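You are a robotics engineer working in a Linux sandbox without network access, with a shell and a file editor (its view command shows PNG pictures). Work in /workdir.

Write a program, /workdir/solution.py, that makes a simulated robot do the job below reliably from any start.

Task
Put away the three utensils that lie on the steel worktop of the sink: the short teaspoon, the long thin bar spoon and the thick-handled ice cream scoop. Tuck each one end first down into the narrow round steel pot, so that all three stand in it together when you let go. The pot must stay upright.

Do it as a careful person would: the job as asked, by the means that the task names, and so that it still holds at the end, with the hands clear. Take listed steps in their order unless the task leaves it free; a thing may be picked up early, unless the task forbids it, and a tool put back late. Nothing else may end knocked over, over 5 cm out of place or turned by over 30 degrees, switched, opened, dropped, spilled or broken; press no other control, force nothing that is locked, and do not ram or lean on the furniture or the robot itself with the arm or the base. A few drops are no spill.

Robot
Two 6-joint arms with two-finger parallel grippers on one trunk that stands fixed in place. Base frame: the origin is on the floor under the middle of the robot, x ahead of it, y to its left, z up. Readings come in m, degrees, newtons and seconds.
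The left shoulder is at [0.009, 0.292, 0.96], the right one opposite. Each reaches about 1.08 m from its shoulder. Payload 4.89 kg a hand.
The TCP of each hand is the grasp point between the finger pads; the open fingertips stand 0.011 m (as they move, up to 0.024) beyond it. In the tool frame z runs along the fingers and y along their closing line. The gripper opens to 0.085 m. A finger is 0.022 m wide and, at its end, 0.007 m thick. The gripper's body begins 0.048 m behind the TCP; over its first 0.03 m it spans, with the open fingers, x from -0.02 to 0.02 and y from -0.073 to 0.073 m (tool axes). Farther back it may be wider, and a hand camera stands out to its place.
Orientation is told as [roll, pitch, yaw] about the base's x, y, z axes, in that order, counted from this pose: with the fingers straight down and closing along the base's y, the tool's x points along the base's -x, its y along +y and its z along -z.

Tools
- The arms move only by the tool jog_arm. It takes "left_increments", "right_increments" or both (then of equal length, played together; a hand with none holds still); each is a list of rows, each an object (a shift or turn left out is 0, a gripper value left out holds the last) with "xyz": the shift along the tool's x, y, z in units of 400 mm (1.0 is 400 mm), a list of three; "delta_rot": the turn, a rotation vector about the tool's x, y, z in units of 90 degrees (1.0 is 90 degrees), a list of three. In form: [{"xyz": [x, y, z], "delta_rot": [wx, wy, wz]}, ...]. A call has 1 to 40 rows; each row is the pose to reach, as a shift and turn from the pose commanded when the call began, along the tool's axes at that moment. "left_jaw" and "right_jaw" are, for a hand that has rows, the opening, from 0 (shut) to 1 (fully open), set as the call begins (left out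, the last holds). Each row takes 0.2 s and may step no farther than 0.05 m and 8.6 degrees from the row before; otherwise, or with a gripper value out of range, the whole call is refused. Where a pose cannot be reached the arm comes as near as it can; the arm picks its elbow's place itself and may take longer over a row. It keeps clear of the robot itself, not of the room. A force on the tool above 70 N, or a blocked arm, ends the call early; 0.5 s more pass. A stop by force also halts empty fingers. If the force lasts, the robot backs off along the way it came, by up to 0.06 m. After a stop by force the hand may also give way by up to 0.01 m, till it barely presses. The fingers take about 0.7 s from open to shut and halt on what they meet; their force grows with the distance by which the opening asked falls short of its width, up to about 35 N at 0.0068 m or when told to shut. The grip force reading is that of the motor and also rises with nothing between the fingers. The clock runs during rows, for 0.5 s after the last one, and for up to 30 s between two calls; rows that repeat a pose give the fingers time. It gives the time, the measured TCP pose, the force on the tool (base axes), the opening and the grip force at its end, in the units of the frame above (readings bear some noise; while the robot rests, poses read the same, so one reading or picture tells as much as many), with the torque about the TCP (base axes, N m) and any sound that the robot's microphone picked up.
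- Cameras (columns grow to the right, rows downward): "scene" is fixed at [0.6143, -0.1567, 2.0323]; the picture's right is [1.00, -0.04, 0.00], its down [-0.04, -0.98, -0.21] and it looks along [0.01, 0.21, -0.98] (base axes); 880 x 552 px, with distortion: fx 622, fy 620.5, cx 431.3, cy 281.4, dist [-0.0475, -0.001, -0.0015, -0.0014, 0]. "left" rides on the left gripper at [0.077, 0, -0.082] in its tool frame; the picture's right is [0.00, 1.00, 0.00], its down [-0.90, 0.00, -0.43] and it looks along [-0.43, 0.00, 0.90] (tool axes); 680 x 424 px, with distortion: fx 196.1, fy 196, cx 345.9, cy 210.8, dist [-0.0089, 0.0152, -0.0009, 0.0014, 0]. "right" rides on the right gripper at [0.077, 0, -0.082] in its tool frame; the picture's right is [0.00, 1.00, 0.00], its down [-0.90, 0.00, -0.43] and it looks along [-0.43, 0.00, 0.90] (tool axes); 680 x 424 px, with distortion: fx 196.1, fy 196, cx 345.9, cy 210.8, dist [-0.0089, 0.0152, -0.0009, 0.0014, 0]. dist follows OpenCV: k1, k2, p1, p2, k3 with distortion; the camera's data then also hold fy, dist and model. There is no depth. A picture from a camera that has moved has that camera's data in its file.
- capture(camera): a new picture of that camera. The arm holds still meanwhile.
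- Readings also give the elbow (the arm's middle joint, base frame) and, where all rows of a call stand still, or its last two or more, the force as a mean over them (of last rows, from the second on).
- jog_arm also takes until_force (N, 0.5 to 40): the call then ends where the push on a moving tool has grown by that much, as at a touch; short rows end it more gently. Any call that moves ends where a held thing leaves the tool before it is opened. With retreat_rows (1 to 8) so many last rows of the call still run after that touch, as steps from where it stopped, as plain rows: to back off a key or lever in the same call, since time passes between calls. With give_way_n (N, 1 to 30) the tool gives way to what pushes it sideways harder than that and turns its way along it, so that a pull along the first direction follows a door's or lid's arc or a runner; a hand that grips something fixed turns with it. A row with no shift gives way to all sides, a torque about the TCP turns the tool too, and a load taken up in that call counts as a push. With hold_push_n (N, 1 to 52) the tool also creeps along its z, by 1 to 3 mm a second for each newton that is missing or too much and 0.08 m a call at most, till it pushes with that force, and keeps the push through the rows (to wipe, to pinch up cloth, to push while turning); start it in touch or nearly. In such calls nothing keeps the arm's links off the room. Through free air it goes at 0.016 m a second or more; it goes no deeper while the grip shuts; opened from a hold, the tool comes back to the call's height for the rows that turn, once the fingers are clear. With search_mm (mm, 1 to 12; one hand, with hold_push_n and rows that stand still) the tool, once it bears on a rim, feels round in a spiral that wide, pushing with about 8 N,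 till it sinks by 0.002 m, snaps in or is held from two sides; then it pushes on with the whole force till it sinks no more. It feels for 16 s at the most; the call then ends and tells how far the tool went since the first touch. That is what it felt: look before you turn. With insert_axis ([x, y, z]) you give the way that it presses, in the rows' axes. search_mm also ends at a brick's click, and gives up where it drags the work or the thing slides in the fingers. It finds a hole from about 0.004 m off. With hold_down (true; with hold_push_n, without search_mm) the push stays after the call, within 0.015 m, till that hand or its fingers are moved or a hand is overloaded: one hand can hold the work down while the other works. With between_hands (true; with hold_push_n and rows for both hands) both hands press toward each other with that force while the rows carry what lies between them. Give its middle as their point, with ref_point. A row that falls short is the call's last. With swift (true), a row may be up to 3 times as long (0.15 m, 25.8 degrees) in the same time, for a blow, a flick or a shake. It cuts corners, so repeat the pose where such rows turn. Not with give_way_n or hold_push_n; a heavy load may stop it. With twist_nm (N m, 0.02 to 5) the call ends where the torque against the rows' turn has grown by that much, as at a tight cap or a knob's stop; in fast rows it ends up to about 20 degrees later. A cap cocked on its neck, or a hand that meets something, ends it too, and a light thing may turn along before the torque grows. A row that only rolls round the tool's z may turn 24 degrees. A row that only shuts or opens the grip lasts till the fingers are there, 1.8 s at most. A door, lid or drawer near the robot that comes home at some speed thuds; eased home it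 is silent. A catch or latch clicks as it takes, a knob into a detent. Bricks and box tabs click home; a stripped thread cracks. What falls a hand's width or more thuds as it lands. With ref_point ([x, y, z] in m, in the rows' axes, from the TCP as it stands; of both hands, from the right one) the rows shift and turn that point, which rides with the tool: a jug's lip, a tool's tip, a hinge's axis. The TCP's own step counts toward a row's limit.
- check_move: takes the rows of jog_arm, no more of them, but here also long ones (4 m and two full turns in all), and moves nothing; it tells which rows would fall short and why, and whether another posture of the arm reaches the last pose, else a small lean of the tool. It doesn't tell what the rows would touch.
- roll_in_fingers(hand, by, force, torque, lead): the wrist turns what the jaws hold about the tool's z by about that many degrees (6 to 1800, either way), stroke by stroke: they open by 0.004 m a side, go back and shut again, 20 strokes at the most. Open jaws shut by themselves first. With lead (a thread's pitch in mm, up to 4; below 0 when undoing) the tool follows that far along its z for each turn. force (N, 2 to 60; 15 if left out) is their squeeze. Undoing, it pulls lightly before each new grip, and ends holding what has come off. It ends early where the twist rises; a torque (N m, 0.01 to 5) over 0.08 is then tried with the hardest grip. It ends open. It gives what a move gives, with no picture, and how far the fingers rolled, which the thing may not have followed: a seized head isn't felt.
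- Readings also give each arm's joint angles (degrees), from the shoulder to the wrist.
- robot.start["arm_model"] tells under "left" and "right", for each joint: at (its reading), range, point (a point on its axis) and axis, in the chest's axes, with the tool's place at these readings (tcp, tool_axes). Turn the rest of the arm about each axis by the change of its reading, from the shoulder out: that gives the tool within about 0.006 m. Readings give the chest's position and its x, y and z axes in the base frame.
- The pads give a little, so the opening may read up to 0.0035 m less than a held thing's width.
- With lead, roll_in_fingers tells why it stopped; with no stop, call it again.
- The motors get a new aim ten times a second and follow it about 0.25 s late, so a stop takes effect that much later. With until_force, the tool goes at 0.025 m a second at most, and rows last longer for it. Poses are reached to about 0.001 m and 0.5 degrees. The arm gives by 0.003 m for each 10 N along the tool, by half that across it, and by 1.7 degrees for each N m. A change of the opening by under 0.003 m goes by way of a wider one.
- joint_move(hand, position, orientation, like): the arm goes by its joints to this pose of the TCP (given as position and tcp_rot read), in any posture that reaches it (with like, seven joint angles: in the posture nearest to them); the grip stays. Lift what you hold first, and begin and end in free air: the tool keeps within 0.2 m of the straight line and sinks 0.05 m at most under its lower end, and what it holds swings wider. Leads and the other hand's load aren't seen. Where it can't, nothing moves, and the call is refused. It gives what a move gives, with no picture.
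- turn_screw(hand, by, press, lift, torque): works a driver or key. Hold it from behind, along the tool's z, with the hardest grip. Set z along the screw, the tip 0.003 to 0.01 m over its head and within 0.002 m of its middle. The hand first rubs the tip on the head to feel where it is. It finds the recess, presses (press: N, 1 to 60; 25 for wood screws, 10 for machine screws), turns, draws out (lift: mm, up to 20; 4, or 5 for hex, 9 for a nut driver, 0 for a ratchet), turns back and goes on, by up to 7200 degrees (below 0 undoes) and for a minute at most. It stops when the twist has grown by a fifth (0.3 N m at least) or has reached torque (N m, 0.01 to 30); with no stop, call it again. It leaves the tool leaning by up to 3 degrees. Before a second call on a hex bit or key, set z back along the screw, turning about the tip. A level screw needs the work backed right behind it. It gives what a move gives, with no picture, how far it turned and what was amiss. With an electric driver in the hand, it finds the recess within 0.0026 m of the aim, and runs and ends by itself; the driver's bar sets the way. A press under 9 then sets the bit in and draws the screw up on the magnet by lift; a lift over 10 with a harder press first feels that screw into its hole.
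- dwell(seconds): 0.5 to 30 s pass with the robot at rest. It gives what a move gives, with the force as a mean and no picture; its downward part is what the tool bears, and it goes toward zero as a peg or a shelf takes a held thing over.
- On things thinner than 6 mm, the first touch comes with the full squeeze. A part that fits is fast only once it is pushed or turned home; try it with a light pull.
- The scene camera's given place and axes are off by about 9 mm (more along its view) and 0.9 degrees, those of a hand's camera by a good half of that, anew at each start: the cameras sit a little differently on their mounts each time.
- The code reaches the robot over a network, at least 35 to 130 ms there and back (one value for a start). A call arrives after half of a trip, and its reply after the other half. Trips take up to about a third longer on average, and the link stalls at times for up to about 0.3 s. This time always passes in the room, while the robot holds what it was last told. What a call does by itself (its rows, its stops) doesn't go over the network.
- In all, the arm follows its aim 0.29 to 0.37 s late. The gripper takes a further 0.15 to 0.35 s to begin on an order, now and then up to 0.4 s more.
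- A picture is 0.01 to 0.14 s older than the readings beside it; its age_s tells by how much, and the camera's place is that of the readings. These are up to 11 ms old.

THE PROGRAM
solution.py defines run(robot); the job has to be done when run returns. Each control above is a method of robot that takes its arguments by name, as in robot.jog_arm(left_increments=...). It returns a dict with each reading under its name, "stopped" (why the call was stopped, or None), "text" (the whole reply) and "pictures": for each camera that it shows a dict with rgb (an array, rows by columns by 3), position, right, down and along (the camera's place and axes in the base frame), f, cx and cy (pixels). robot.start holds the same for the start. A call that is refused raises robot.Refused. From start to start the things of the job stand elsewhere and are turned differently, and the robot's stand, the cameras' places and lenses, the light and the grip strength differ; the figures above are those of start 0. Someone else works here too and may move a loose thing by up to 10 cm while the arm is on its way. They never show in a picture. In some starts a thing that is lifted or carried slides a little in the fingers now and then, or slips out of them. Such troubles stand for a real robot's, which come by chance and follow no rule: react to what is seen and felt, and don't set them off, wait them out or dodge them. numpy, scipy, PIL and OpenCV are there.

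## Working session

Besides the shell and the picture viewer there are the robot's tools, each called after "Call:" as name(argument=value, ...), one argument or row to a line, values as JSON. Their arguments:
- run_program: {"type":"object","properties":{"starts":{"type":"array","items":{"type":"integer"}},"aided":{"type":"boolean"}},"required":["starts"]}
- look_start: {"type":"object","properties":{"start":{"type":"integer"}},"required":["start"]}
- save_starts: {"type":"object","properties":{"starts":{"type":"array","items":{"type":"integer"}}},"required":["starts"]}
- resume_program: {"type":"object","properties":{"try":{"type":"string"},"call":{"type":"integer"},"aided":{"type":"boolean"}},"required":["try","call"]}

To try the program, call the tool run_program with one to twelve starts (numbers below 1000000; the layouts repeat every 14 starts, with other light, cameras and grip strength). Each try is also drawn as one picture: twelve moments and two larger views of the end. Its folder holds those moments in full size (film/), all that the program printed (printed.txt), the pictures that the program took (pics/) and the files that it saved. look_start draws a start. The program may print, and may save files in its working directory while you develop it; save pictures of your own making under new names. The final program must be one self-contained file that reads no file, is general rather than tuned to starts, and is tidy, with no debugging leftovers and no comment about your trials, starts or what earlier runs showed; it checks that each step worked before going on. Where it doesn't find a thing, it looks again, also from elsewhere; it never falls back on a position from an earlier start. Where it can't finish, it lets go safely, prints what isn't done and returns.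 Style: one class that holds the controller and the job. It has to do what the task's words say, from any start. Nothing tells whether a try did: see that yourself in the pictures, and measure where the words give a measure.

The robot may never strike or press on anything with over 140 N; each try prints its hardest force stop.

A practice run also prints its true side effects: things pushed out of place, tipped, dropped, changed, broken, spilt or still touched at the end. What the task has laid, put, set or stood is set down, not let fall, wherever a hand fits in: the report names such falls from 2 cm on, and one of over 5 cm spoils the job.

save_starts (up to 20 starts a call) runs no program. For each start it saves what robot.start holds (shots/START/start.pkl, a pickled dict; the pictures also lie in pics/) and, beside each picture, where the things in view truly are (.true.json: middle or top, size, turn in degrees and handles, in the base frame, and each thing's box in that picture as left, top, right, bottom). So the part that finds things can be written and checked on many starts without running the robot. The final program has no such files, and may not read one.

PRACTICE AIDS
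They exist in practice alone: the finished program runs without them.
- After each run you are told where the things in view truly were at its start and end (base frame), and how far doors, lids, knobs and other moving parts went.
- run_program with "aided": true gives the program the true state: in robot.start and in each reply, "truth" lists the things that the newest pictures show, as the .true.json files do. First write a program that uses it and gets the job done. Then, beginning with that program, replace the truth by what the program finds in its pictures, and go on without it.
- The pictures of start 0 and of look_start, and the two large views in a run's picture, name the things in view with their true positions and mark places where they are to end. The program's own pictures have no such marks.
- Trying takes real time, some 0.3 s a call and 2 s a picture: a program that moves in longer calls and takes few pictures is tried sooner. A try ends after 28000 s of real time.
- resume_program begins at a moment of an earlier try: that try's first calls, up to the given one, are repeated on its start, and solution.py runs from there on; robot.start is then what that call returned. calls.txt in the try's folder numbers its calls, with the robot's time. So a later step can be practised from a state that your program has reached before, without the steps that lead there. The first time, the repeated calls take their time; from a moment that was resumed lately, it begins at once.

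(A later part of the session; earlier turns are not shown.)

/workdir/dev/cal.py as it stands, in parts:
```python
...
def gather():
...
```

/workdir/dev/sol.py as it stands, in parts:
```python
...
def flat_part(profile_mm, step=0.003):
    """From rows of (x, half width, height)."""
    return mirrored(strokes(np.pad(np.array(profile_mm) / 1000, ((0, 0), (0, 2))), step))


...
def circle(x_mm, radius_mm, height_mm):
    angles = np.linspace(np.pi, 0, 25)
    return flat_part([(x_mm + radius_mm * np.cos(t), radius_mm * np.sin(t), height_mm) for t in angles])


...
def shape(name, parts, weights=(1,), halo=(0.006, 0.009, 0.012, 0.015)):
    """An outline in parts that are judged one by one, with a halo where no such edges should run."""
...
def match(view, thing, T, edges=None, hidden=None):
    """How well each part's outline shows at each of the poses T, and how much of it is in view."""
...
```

View /workdir/m0.png

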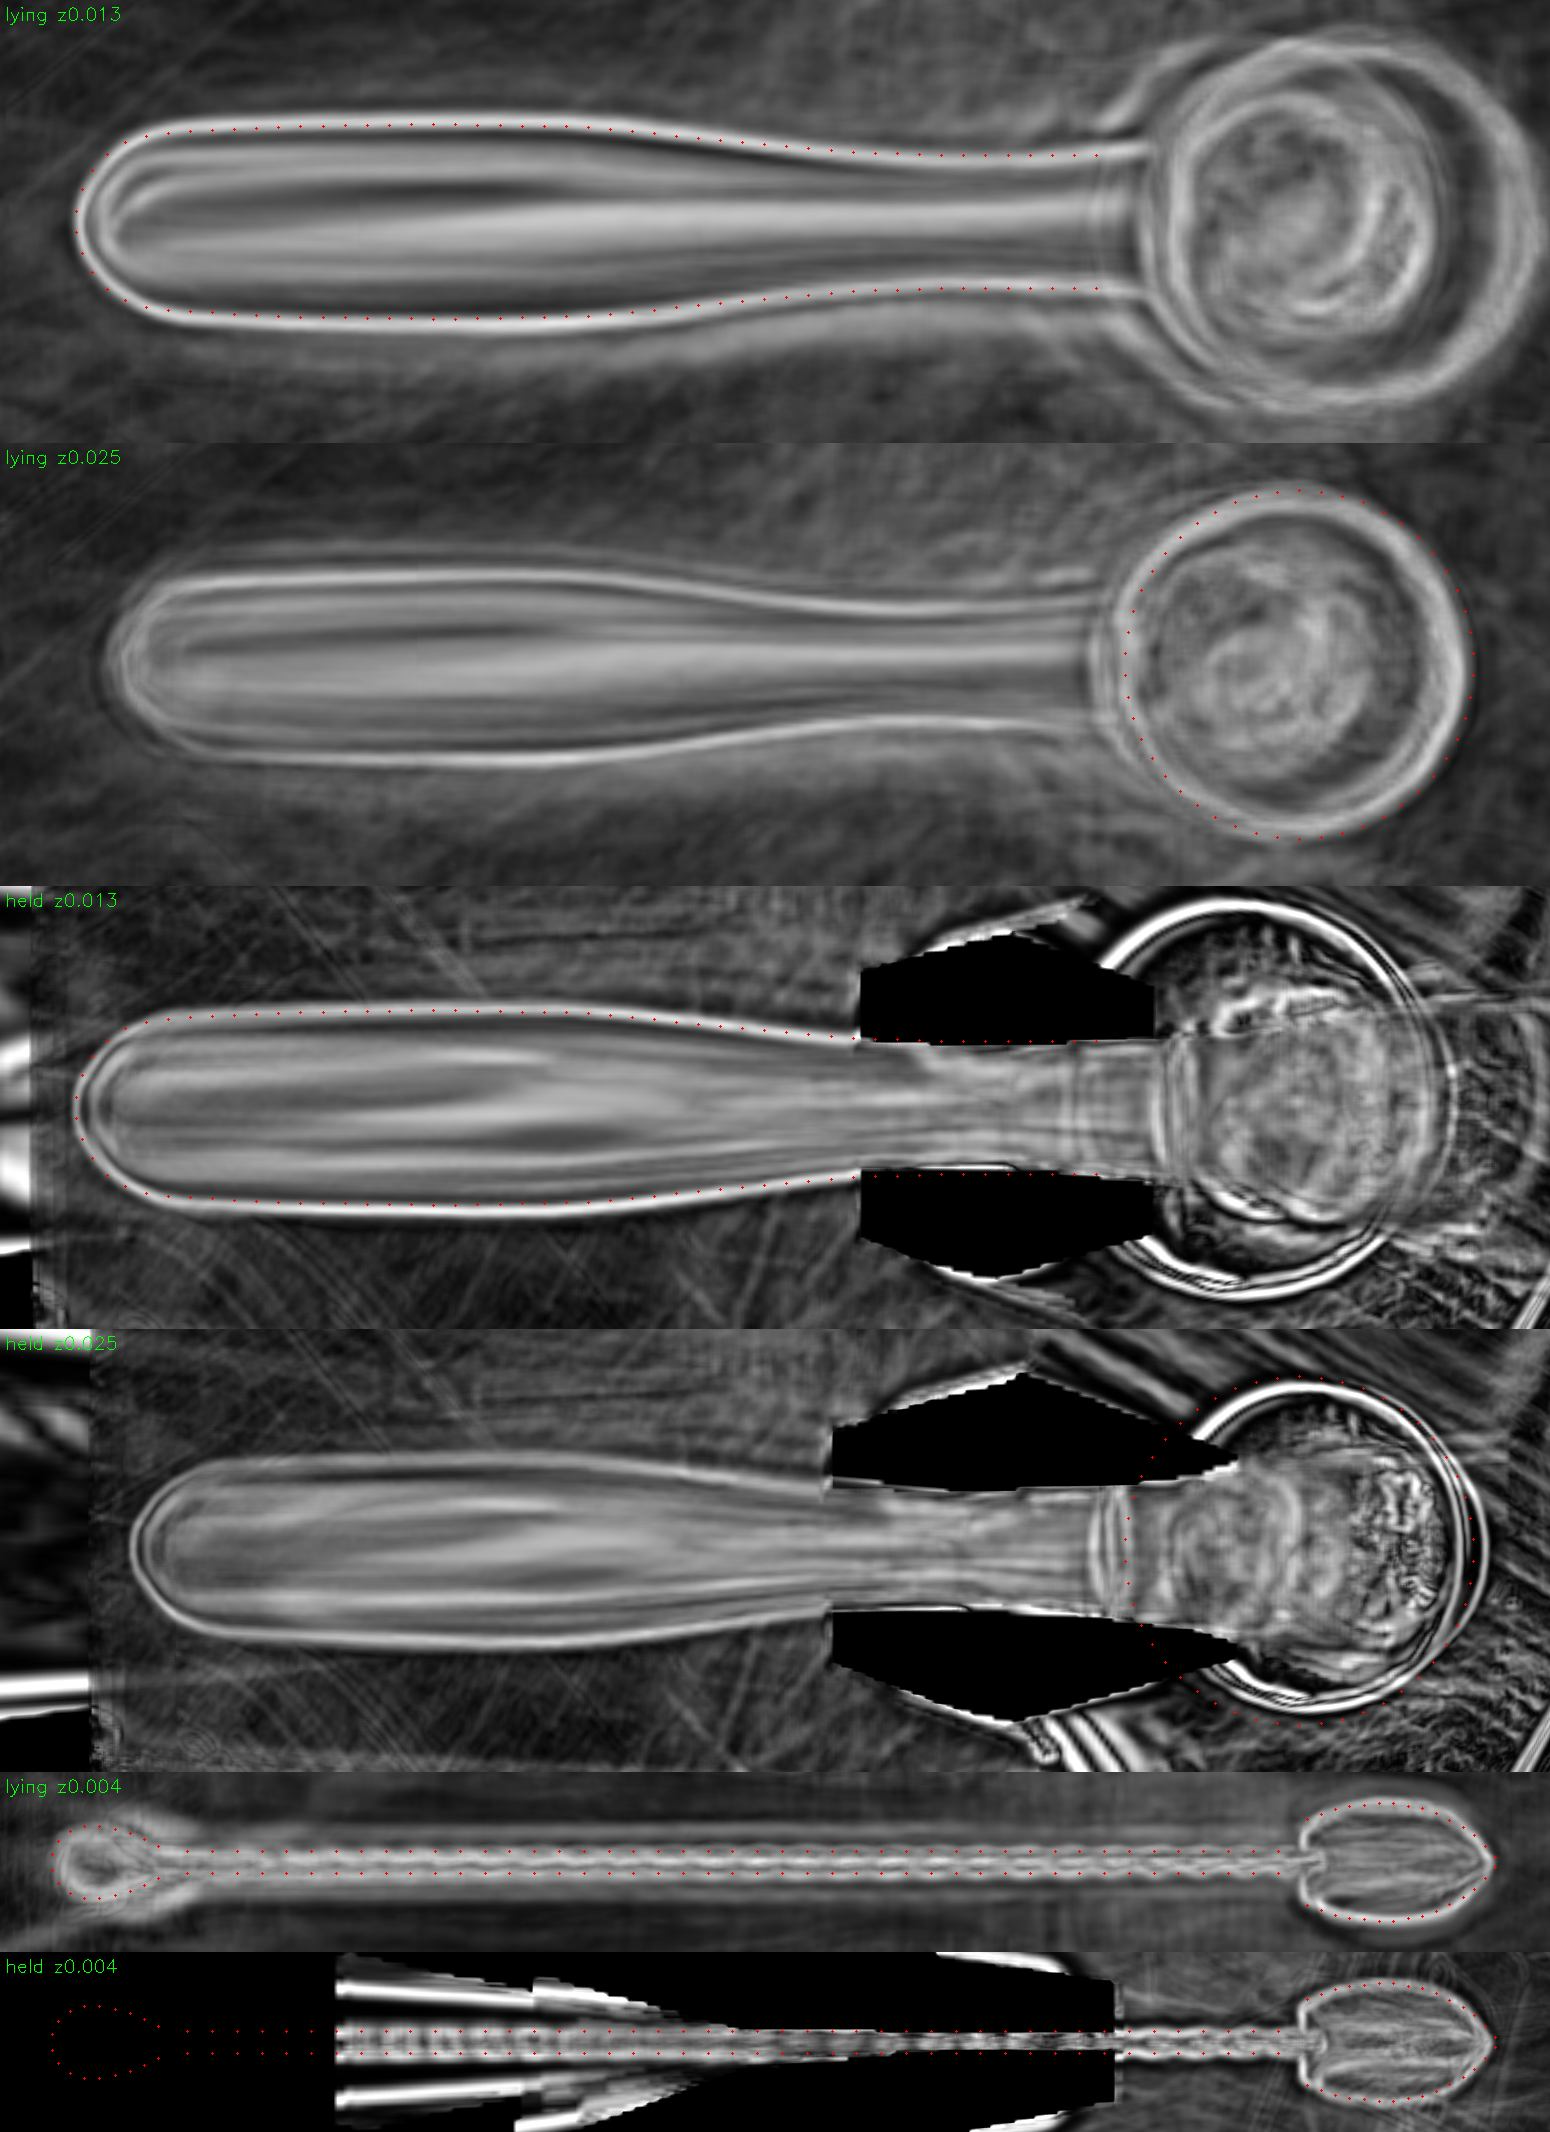

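View /workdir/m_t.png

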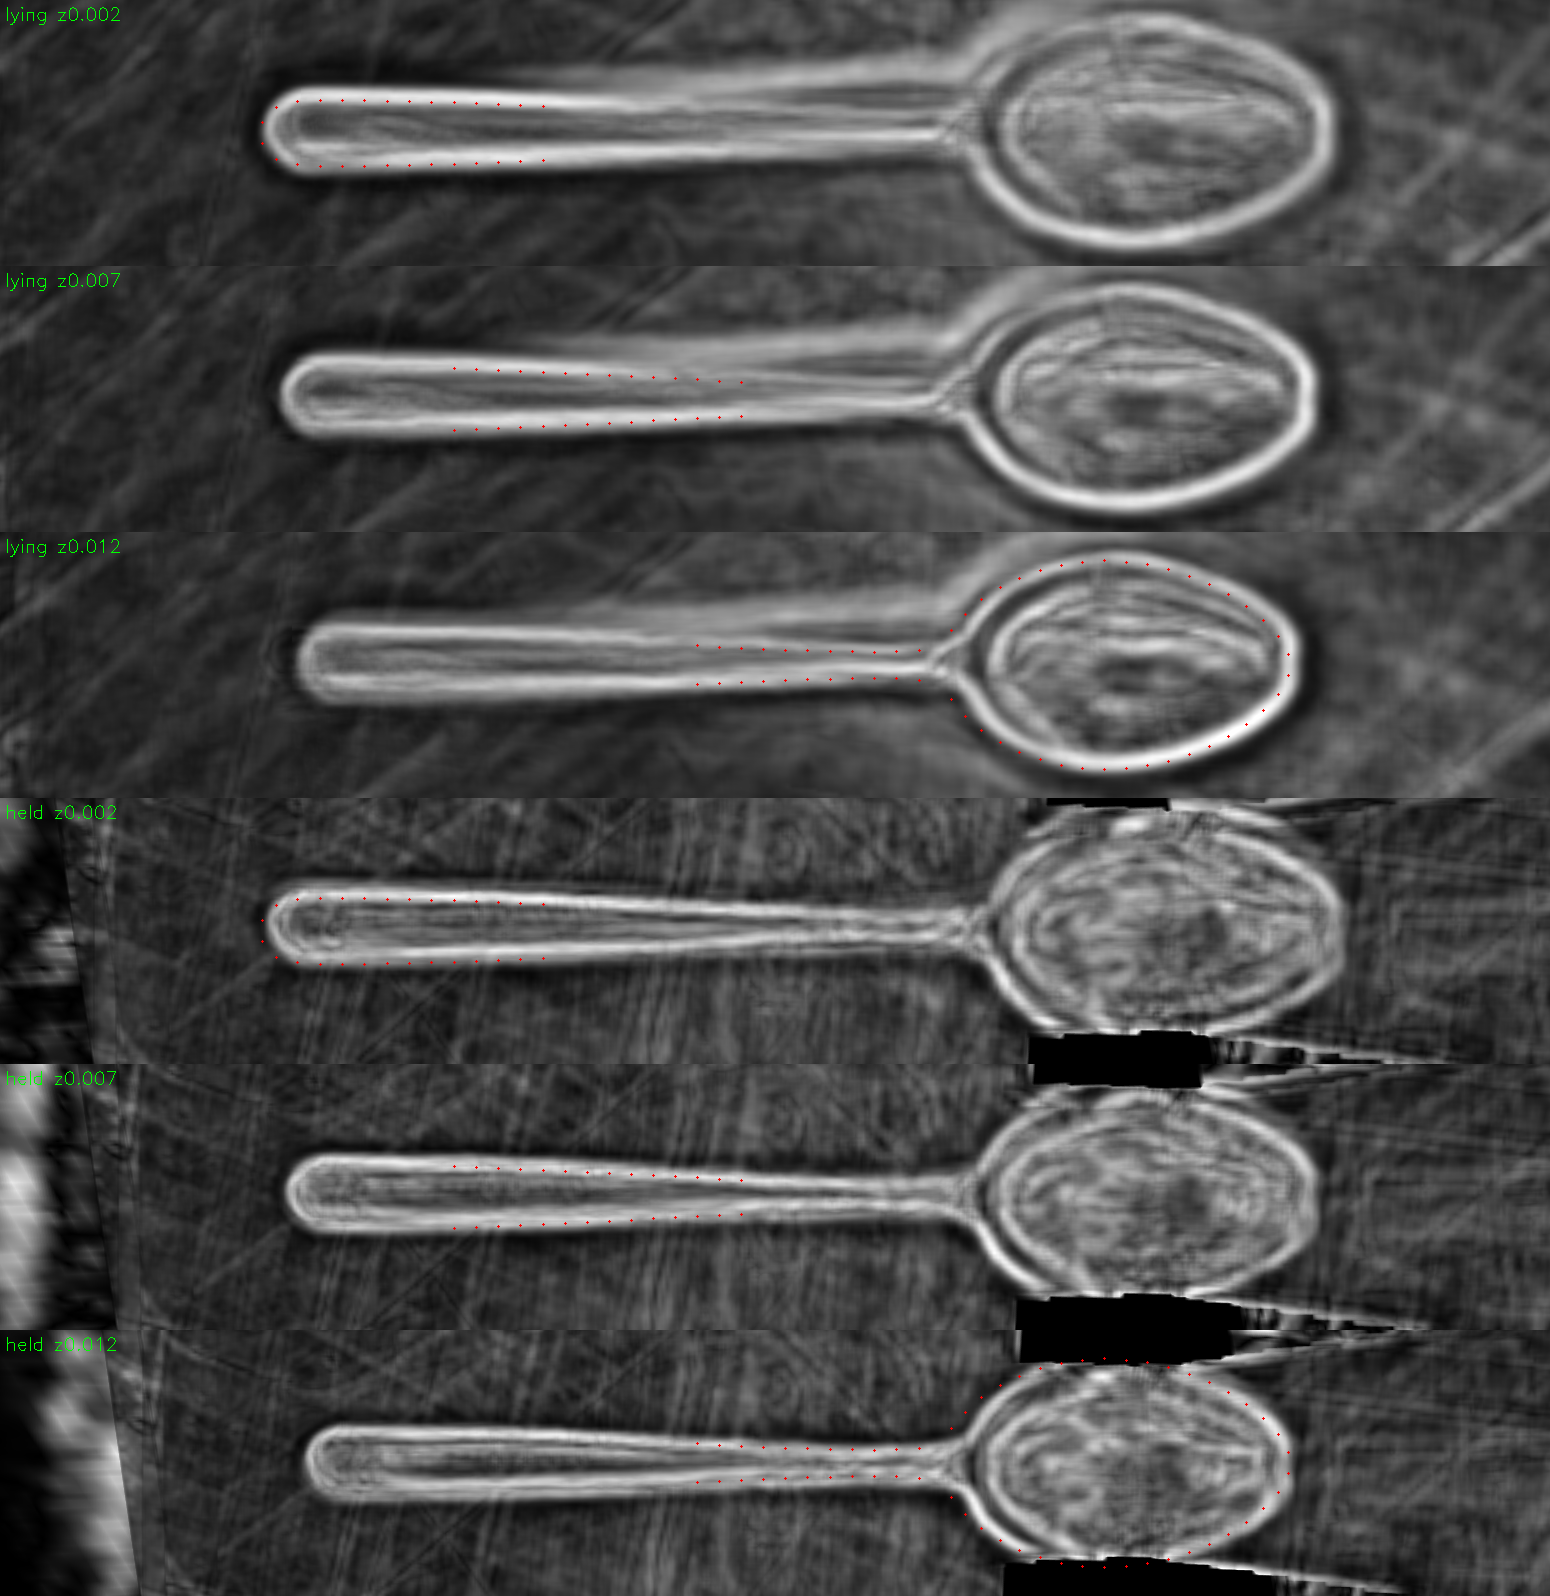

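```bash
cd /workdir/dev; cat > cal2.py <<'E'
from cal import *
G=gather()
def total(L,thing,soft=False):
    s=0;n=0
    for f,v,T,kd in L:
        fo,se=match(v,thing,T[None],v.soft_edges if soft else None); s+=fo[0]@thing.weights; n+=se[0]@thing.weights
    return s/n
L=G['ice cream scoop']
for soft in (True,False):
  print('scoop rim',[ (h,)+max((round(total(L,shape('',[circle(x,r,h)],halo=(0.01,)),soft),3),x,r) for x in (69,70,71,72) for r in (22,22.7,23.4,24.1)) for h in (19,21,22,23,24,25,26)])
L=G['teaspoon']
prof=np.array([(23, 3.5), (26, 7.5), (31, 11), (38, 13.6), (45, 14.3),(53, 13.3), (60, 10.6), (66, 6.5), (69, 3), (70, 0)])
def bowl(h0,h1,dx,k): return shape('',[flat_part([(46+(x-46)*k+dx,w*k,h0+(h1-h0)*(x-23)/47) for x,w in prof])],halo=(0.01,))
print(sorted(((round(total(L,bowl(h0,h1,dx,k)),3),h0,h1,dx,k) for h0 in (8,10,12,14) for h1 in (8,10,12,14) for dx in (-1,0,1) for k in (0.97,1,1.03)),reverse=True)[:8])
E
python cal2.py
```

```text
scoop rim [(19, np.float64(0.487), 72, 22.7), (21, np.float64(0.517), 71, 22.7), (22, np.float64(0.522), 71, 22.7), (23, np.float64(0.518), 70, 22.7), (24, np.float64(0.499), 70, 22.7), (25, np.float64(0.464), 70, 22), (26, np.float64(0.435), 69, 22)]
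scoop rim [(19, np.float64(0.567), 72, 22.7), (21, np.float64(0.607), 71, 22), (22, np.float64(0.612), 70, 22), (23, np.float64(0.606), 71, 22.7), (24, np.float64(0.607), 70, 22.7), (25, np.float64(0.57), 70, 22.7), (26, np.float64(0.52), 69, 22)]
[(np.float64(0.647), 12, 12, 1, 0.97), (np.float64(0.643), 14, 12, 1, 0.97), (np.float64(0.633), 10, 12, 1, 0.97), (np.float64(0.612), 14, 10, 1, 0.97), (np.float64(0.603), 8, 12, 1, 0.97), (np.float64(0.601), 12, 10, 1, 0.97), (np.float64(0.6), 14, 10, 1, 1), (np.float64(0.597), 10, 14, 1, 0.97)]
```

```bash
cd /workdir/dev; cat build.sh; cat p0_head.py p1_shapes.py
```

```text
#!/bin/sh
cd /workdir/dev; cat p?_*.py > sol.py
[ "$1" = dev ] && cat sol.py tail.py > ../solution.py
[ "$1" = final ] && cp sol.py ../solution.py
exit 0
"""Stands a teaspoon, an ice cream scoop and a bar spoon in a steel pot, handle first."""
import itertools
from types import SimpleNamespace as Record

import cv2
import numpy as np
from scipy.ndimage import maximum_filter
from scipy.sparse.csgraph import shortest_path
from scipy.spatial.distance import cdist
from scipy.spatial.transform import Rotation

EX, EY, EZ = np.eye(3)
DEG = np.pi / 180
FINGERS_DOWN = np.diag([-1.0, 1.0, -1.0])
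HANDS = ("left", "right")
HAND_CAMERA = np.array([0.077, 0, -0.082])
FULL_GAP = 0.085
PLAY = 0.02  # what the fingers open beyond a thing's width

WORKTOP = 0.91
BACK_WALL = 1.19
WORK_CENTRE, WORK_REACH = np.array([0.84, 0.08, WORKTOP]), (0.30, 0.52)  # where things are sought
TAP_ZONE = (np.array([1.12, 0.74, 0.0]), 0.2, 1.3)  # an upright cylinder that the arms stay out of
BOTTLE_RADIUS, BOTTLE_HEIGHT = 0.085, 0.29
POT_RADIUS, POT_BORE, POT_HEIGHT, POT_FLOOR = 0.036, 0.034, 0.1, 0.004


# ---------------------------------------------------------------- geometry
# A pose is a 4 x 4 matrix; the functions here also take stacks of them.

def unit(v):
    return v / np.maximum(np.linalg.norm(v, axis=-1, keepdims=True), 1e-9)


def dot(u, v):
    return (u * v).sum(-1)


def heading(angle):
    angle = np.asarray(angle, float)
    return np.stack([np.cos(angle), np.sin(angle), 0 * angle], -1)


def azimuth(v):
    return np.arctan2(v[..., 1], v[..., 0])


def pose(position=(0, 0, 0), axes=np.eye(3)):
    position, axes = np.asarray(position, float), np.asarray(axes, float)
    T = np.zeros(np.broadcast_shapes(position.shape[:-1], axes.shape[:-2]) + (4, 4))
    T[..., :3, :3], T[..., :3, 3], T[..., 3, 3] = axes, position, 1
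    return T


def turned(vector, about=(0, 0, 0)):
    """The turn by a rotation vector about a point."""
    vector, about = np.asarray(vector, float), np.asarray(about, float)
    R = Rotation.from_rotvec(vector.reshape(-1, 3)).as_matrix().reshape(vector.shape + (3,))
    return pose(about - (R @ about[..., None])[..., 0], R)


def axes_from(x, z):
    """Axes with this x, and z as near to the given one as can be."""
    x, z = np.broadcast_arrays(unit(x), z)
    y = unit(np.cross(z, x))
    return np.stack([x, y, np.cross(x, y)], -1)


def place(T):
    return T[..., :3, 3]


def carry(T, points):
    """Points (n, 3) of the frame T in the frame that T is given in."""
    return points @ np.swapaxes(T[..., :3, :3], -1, -2) + T[..., None, :3, 3]


def flat_distance(p, q):
    return np.linalg.norm((p - q)[..., :2], axis=-1)


def lying(x, y, yaw):
    """The pose of a thing that rests on the worktop."""
    x, y, yaw = np.broadcast_arrays(x, y, yaw)
    return pose(np.stack([x, y, 0 * x + WORKTOP], -1), axes_from(heading(yaw), EZ))


def grid(*values):
    return np.array(list(itertools.product(*values)), float)


# ---------------------------------------------------------------- shapes
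# A utensil's frame: origin under its middle as it lies, x toward the bowl, z up. An outline is a
# set of short strokes; each end of one is (x, y, z, ahead, aside), the last two being offsets at
# right angles to the line of sight, which give the contour of a round part from any side.

def strokes(corners, step):
    corners = np.array(corners, float)
    flat = corners[:, :3] + np.pad(corners[:, 3:], ((0, 0), (0, 1)))
    run = np.r_[0, np.cumsum(np.linalg.norm(np.diff(flat, axis=0), axis=1))]
    marks = np.linspace(0, run[-1], max(1, round(run[-1] / step)) + 1)
    points = np.stack([np.interp(marks, run, column) for column in corners.T], -1)
    return np.stack([points[:-1], points[1:]], 1)


def mirrored(half):
    return np.concatenate([half, half[:, ::-1] * [1, -1, 1, 1, -1]])


def flat_part(profile_mm, step=0.003):
    """From rows of (x, half width, height)."""
    return mirrored(strokes(np.pad(np.array(profile_mm) / 1000, ((0, 0), (0, 2))), step))


def round_part(profile_mm, height_mm):
    """From rows of (x, radius), beginning with a domed end."""
    x, radius = profile_mm[0]
    dome = [(x, 0, height_mm, -radius * np.cos(t), radius * np.sin(t)) for t in np.linspace(0, 1.3, 5)]
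    side = [(x, 0, height_mm, 0, radius) for x, radius in profile_mm]
    return mirrored(strokes(np.array(dome + side) / 1000, 0.003))


def circle(x_mm, radius_mm, height_mm):
    angles = np.linspace(np.pi, 0, 25)
    return flat_part([(x_mm + radius_mm * np.cos(t), radius_mm * np.sin(t), height_mm) for t in angles])


def widened(outline, by):
    run = unit(np.diff(outline[..., :2] + outline[..., 3:], axis=1))
    return outline + by * np.pad(run[..., ::-1] * [-1, 1], ((0, 0), (0, 0), (3, 0)))


def shape(name, parts, weights=(1,), halo=(0.006, 0.009, 0.012, 0.015)):
    """An outline in parts that are judged one by one, with a halo where no such edges should run."""
    thing = Record(name=name, outline=np.concatenate(parts), weights=np.array(weights) / sum(weights),
                   part=np.concatenate([[i] * len(part) for i, part in enumerate(parts)]))
    thing.halo = Record(outline=np.concatenate([widened(thing.outline, by) for by in halo]),
                        weights=thing.weights, part=np.tile(thing.part, len(halo)))
    return thing


def utensil(thing, balls_mm, **handling):
    """Adds balls (x, height, radius) that fill the thing, and its spine: a frame at the first of them."""
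    balls = np.array(balls_mm) / 1000
    x = np.linspace(balls[0, 0], balls[-1, 0], round((balls[-1, 0] - balls[0, 0]) / 0.007) + 1)
    thing.balls = np.stack([x, 0 * x, np.interp(x, balls[:, 0], balls[:, 1])], -1)
    thing.radii = np.interp(x, balls[:, 0], balls[:, 2])
    thing.spine = pose(thing.balls[0], axes_from(thing.balls[14] - thing.balls[0], EZ))
    vars(thing).update(handling)
    return thing


# Handling. grips: (x, height, width) of the places to hold it by on its way into the pot; other_grips:
# further ones that do for shifting it; tilts, rolls: how far the hand may lean along and across it;
# flipped: the camera goes on the side of the bowl, as the handle is too long for its view.
TEASPOON = utensil(
    shape("teaspoon",
          [flat_part([(23, 3.5, 12), (26, 7.5, 12), (31, 11, 12), (38, 13.6, 12), (45, 14.3, 12),
                      (53, 13.3, 12.3), (60, 10.6, 12.6), (66, 6.5, 13), (69, 3, 13), (70, 0, 13)]),
           flat_part([(-70, 0, 2), (-69, 2.8, 2), (-66, 4.3, 2), (-59, 4.5, 2), (-40, 4.1, 4), (-20, 3.1, 7),
                      (0, 2.1, 11), (15, 1.7, 13), (21, 2.2, 13)])], (1, 1)),
    [(-66, 2, 4), (-20, 6, 3), (18, 12, 3), (32, 9, 10), (45, 9, 13), (62, 11, 8)],
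    grips=[(0.046, 0.011, 0.0285)], other_grips=[], tilts=(20, 28, 12), rolls=(0, -8, 8), flipped=False)
SCOOP = utensil(
    shape("ice cream scoop",
          [circle(71, 23.7, 25),
           round_part([(-83, 12), (-65, 12.9), (-45, 13.2), (-25, 12.8), (-5, 10.8), (10, 9.4), (25, 9),
                       (45, 9)], 13)], (1, 1), halo=(0.012, 0.015, 0.018, 0.021)),
    [(-83, 13, 12), (-40, 13, 13), (15, 13, 9), (42, 13, 9), (71, 16, 25), (79, 18, 18)],
    grips=[(0.028, 0.013, 0.0185)], other_grips=[(0.0, 0.013, 0.022), (-0.03, 0.013, 0.026)],
    tilts=(12, 20, 4), rolls=(0, -14, 14), flipped=False)
BAR_SPOON = utensil(
    shape("bar spoon",
          [flat_part([(105, 8, 5), (112, 10.8, 5), (122, 12, 5), (131, 10.5, 5), (139, 6.3, 5), (145, 0, 5)]),
           flat_part([(-120, 2.2, 3.5), (103, 2.2, 3.5)], 0.005),
           flat_part([(-145, 0, 3.5), (-144, 4, 3.5), (-141, 6.7, 3.5), (-136, 7.5, 3.5), (-129, 6, 3.5),
                      (-122, 2.5, 3.5)])], (1.5, 2, 0.7)),
    [(-138, 3.5, 7), (-120, 3.5, 2.5), (100, 3.5, 2.5), (112, 4, 10), (124, 4, 12), (139, 4, 6)],
    grips=[(0.055, 0.0035, 0.004), (0.03, 0.0035, 0.004)],
    other_grips=[(0.0, 0.0035, 0.004), (-0.05, 0.0035, 0.004), (0.085, 0.0035, 0.004)],
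    tilts=(0,), rolls=(0,), flipped=True)
UTENSILS = (SCOOP, TEASPOON, BAR_SPOON)
POT = shape("pot", [np.concatenate([circle(0, radius, 100) for radius in (33.7, 33.7, 36.1)])],
            halo=(-0.015, -0.012, -0.009, -0.006, 0.006, 0.009))
POT.balls, POT.radii = np.outer((0.025, 0.05, 0.075), EZ), np.full(3, 0.04)


def pad_outline():
    """The edges of the two open finger pads that a hand's camera sees, in the tool frame."""
    near, far, inner, outer, tip, bevel, root = 0.0115, -0.0115, 0.0426, 0.0477, 0.011, 0.006, -0.026
    edges = [((near, inner, bevel), (near, inner, root)), ((near, outer, bevel), (near, outer, root)),
             ((far, inner, bevel), (far, inner, root)), ((0.6 * near, inner, tip), (0.6 * far, inner, tip)),
             ((near, inner, root), (far, inner, root)), ((near, inner, root), (near, outer, root))]
    return mirrored(np.concatenate([strokes(np.pad(edge, ((0, 0), (0, 2))), 0.0015) for edge in edges]))


PADS = shape("finger pads", [pad_outline()])


def standing(thing, foot, along, facing):
    """The pose of a utensil with its handle's end at foot and its upper side turned toward facing."""
    return pose(foot, axes_from(along, facing)) @ np.linalg.inv(thing.spine)
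```

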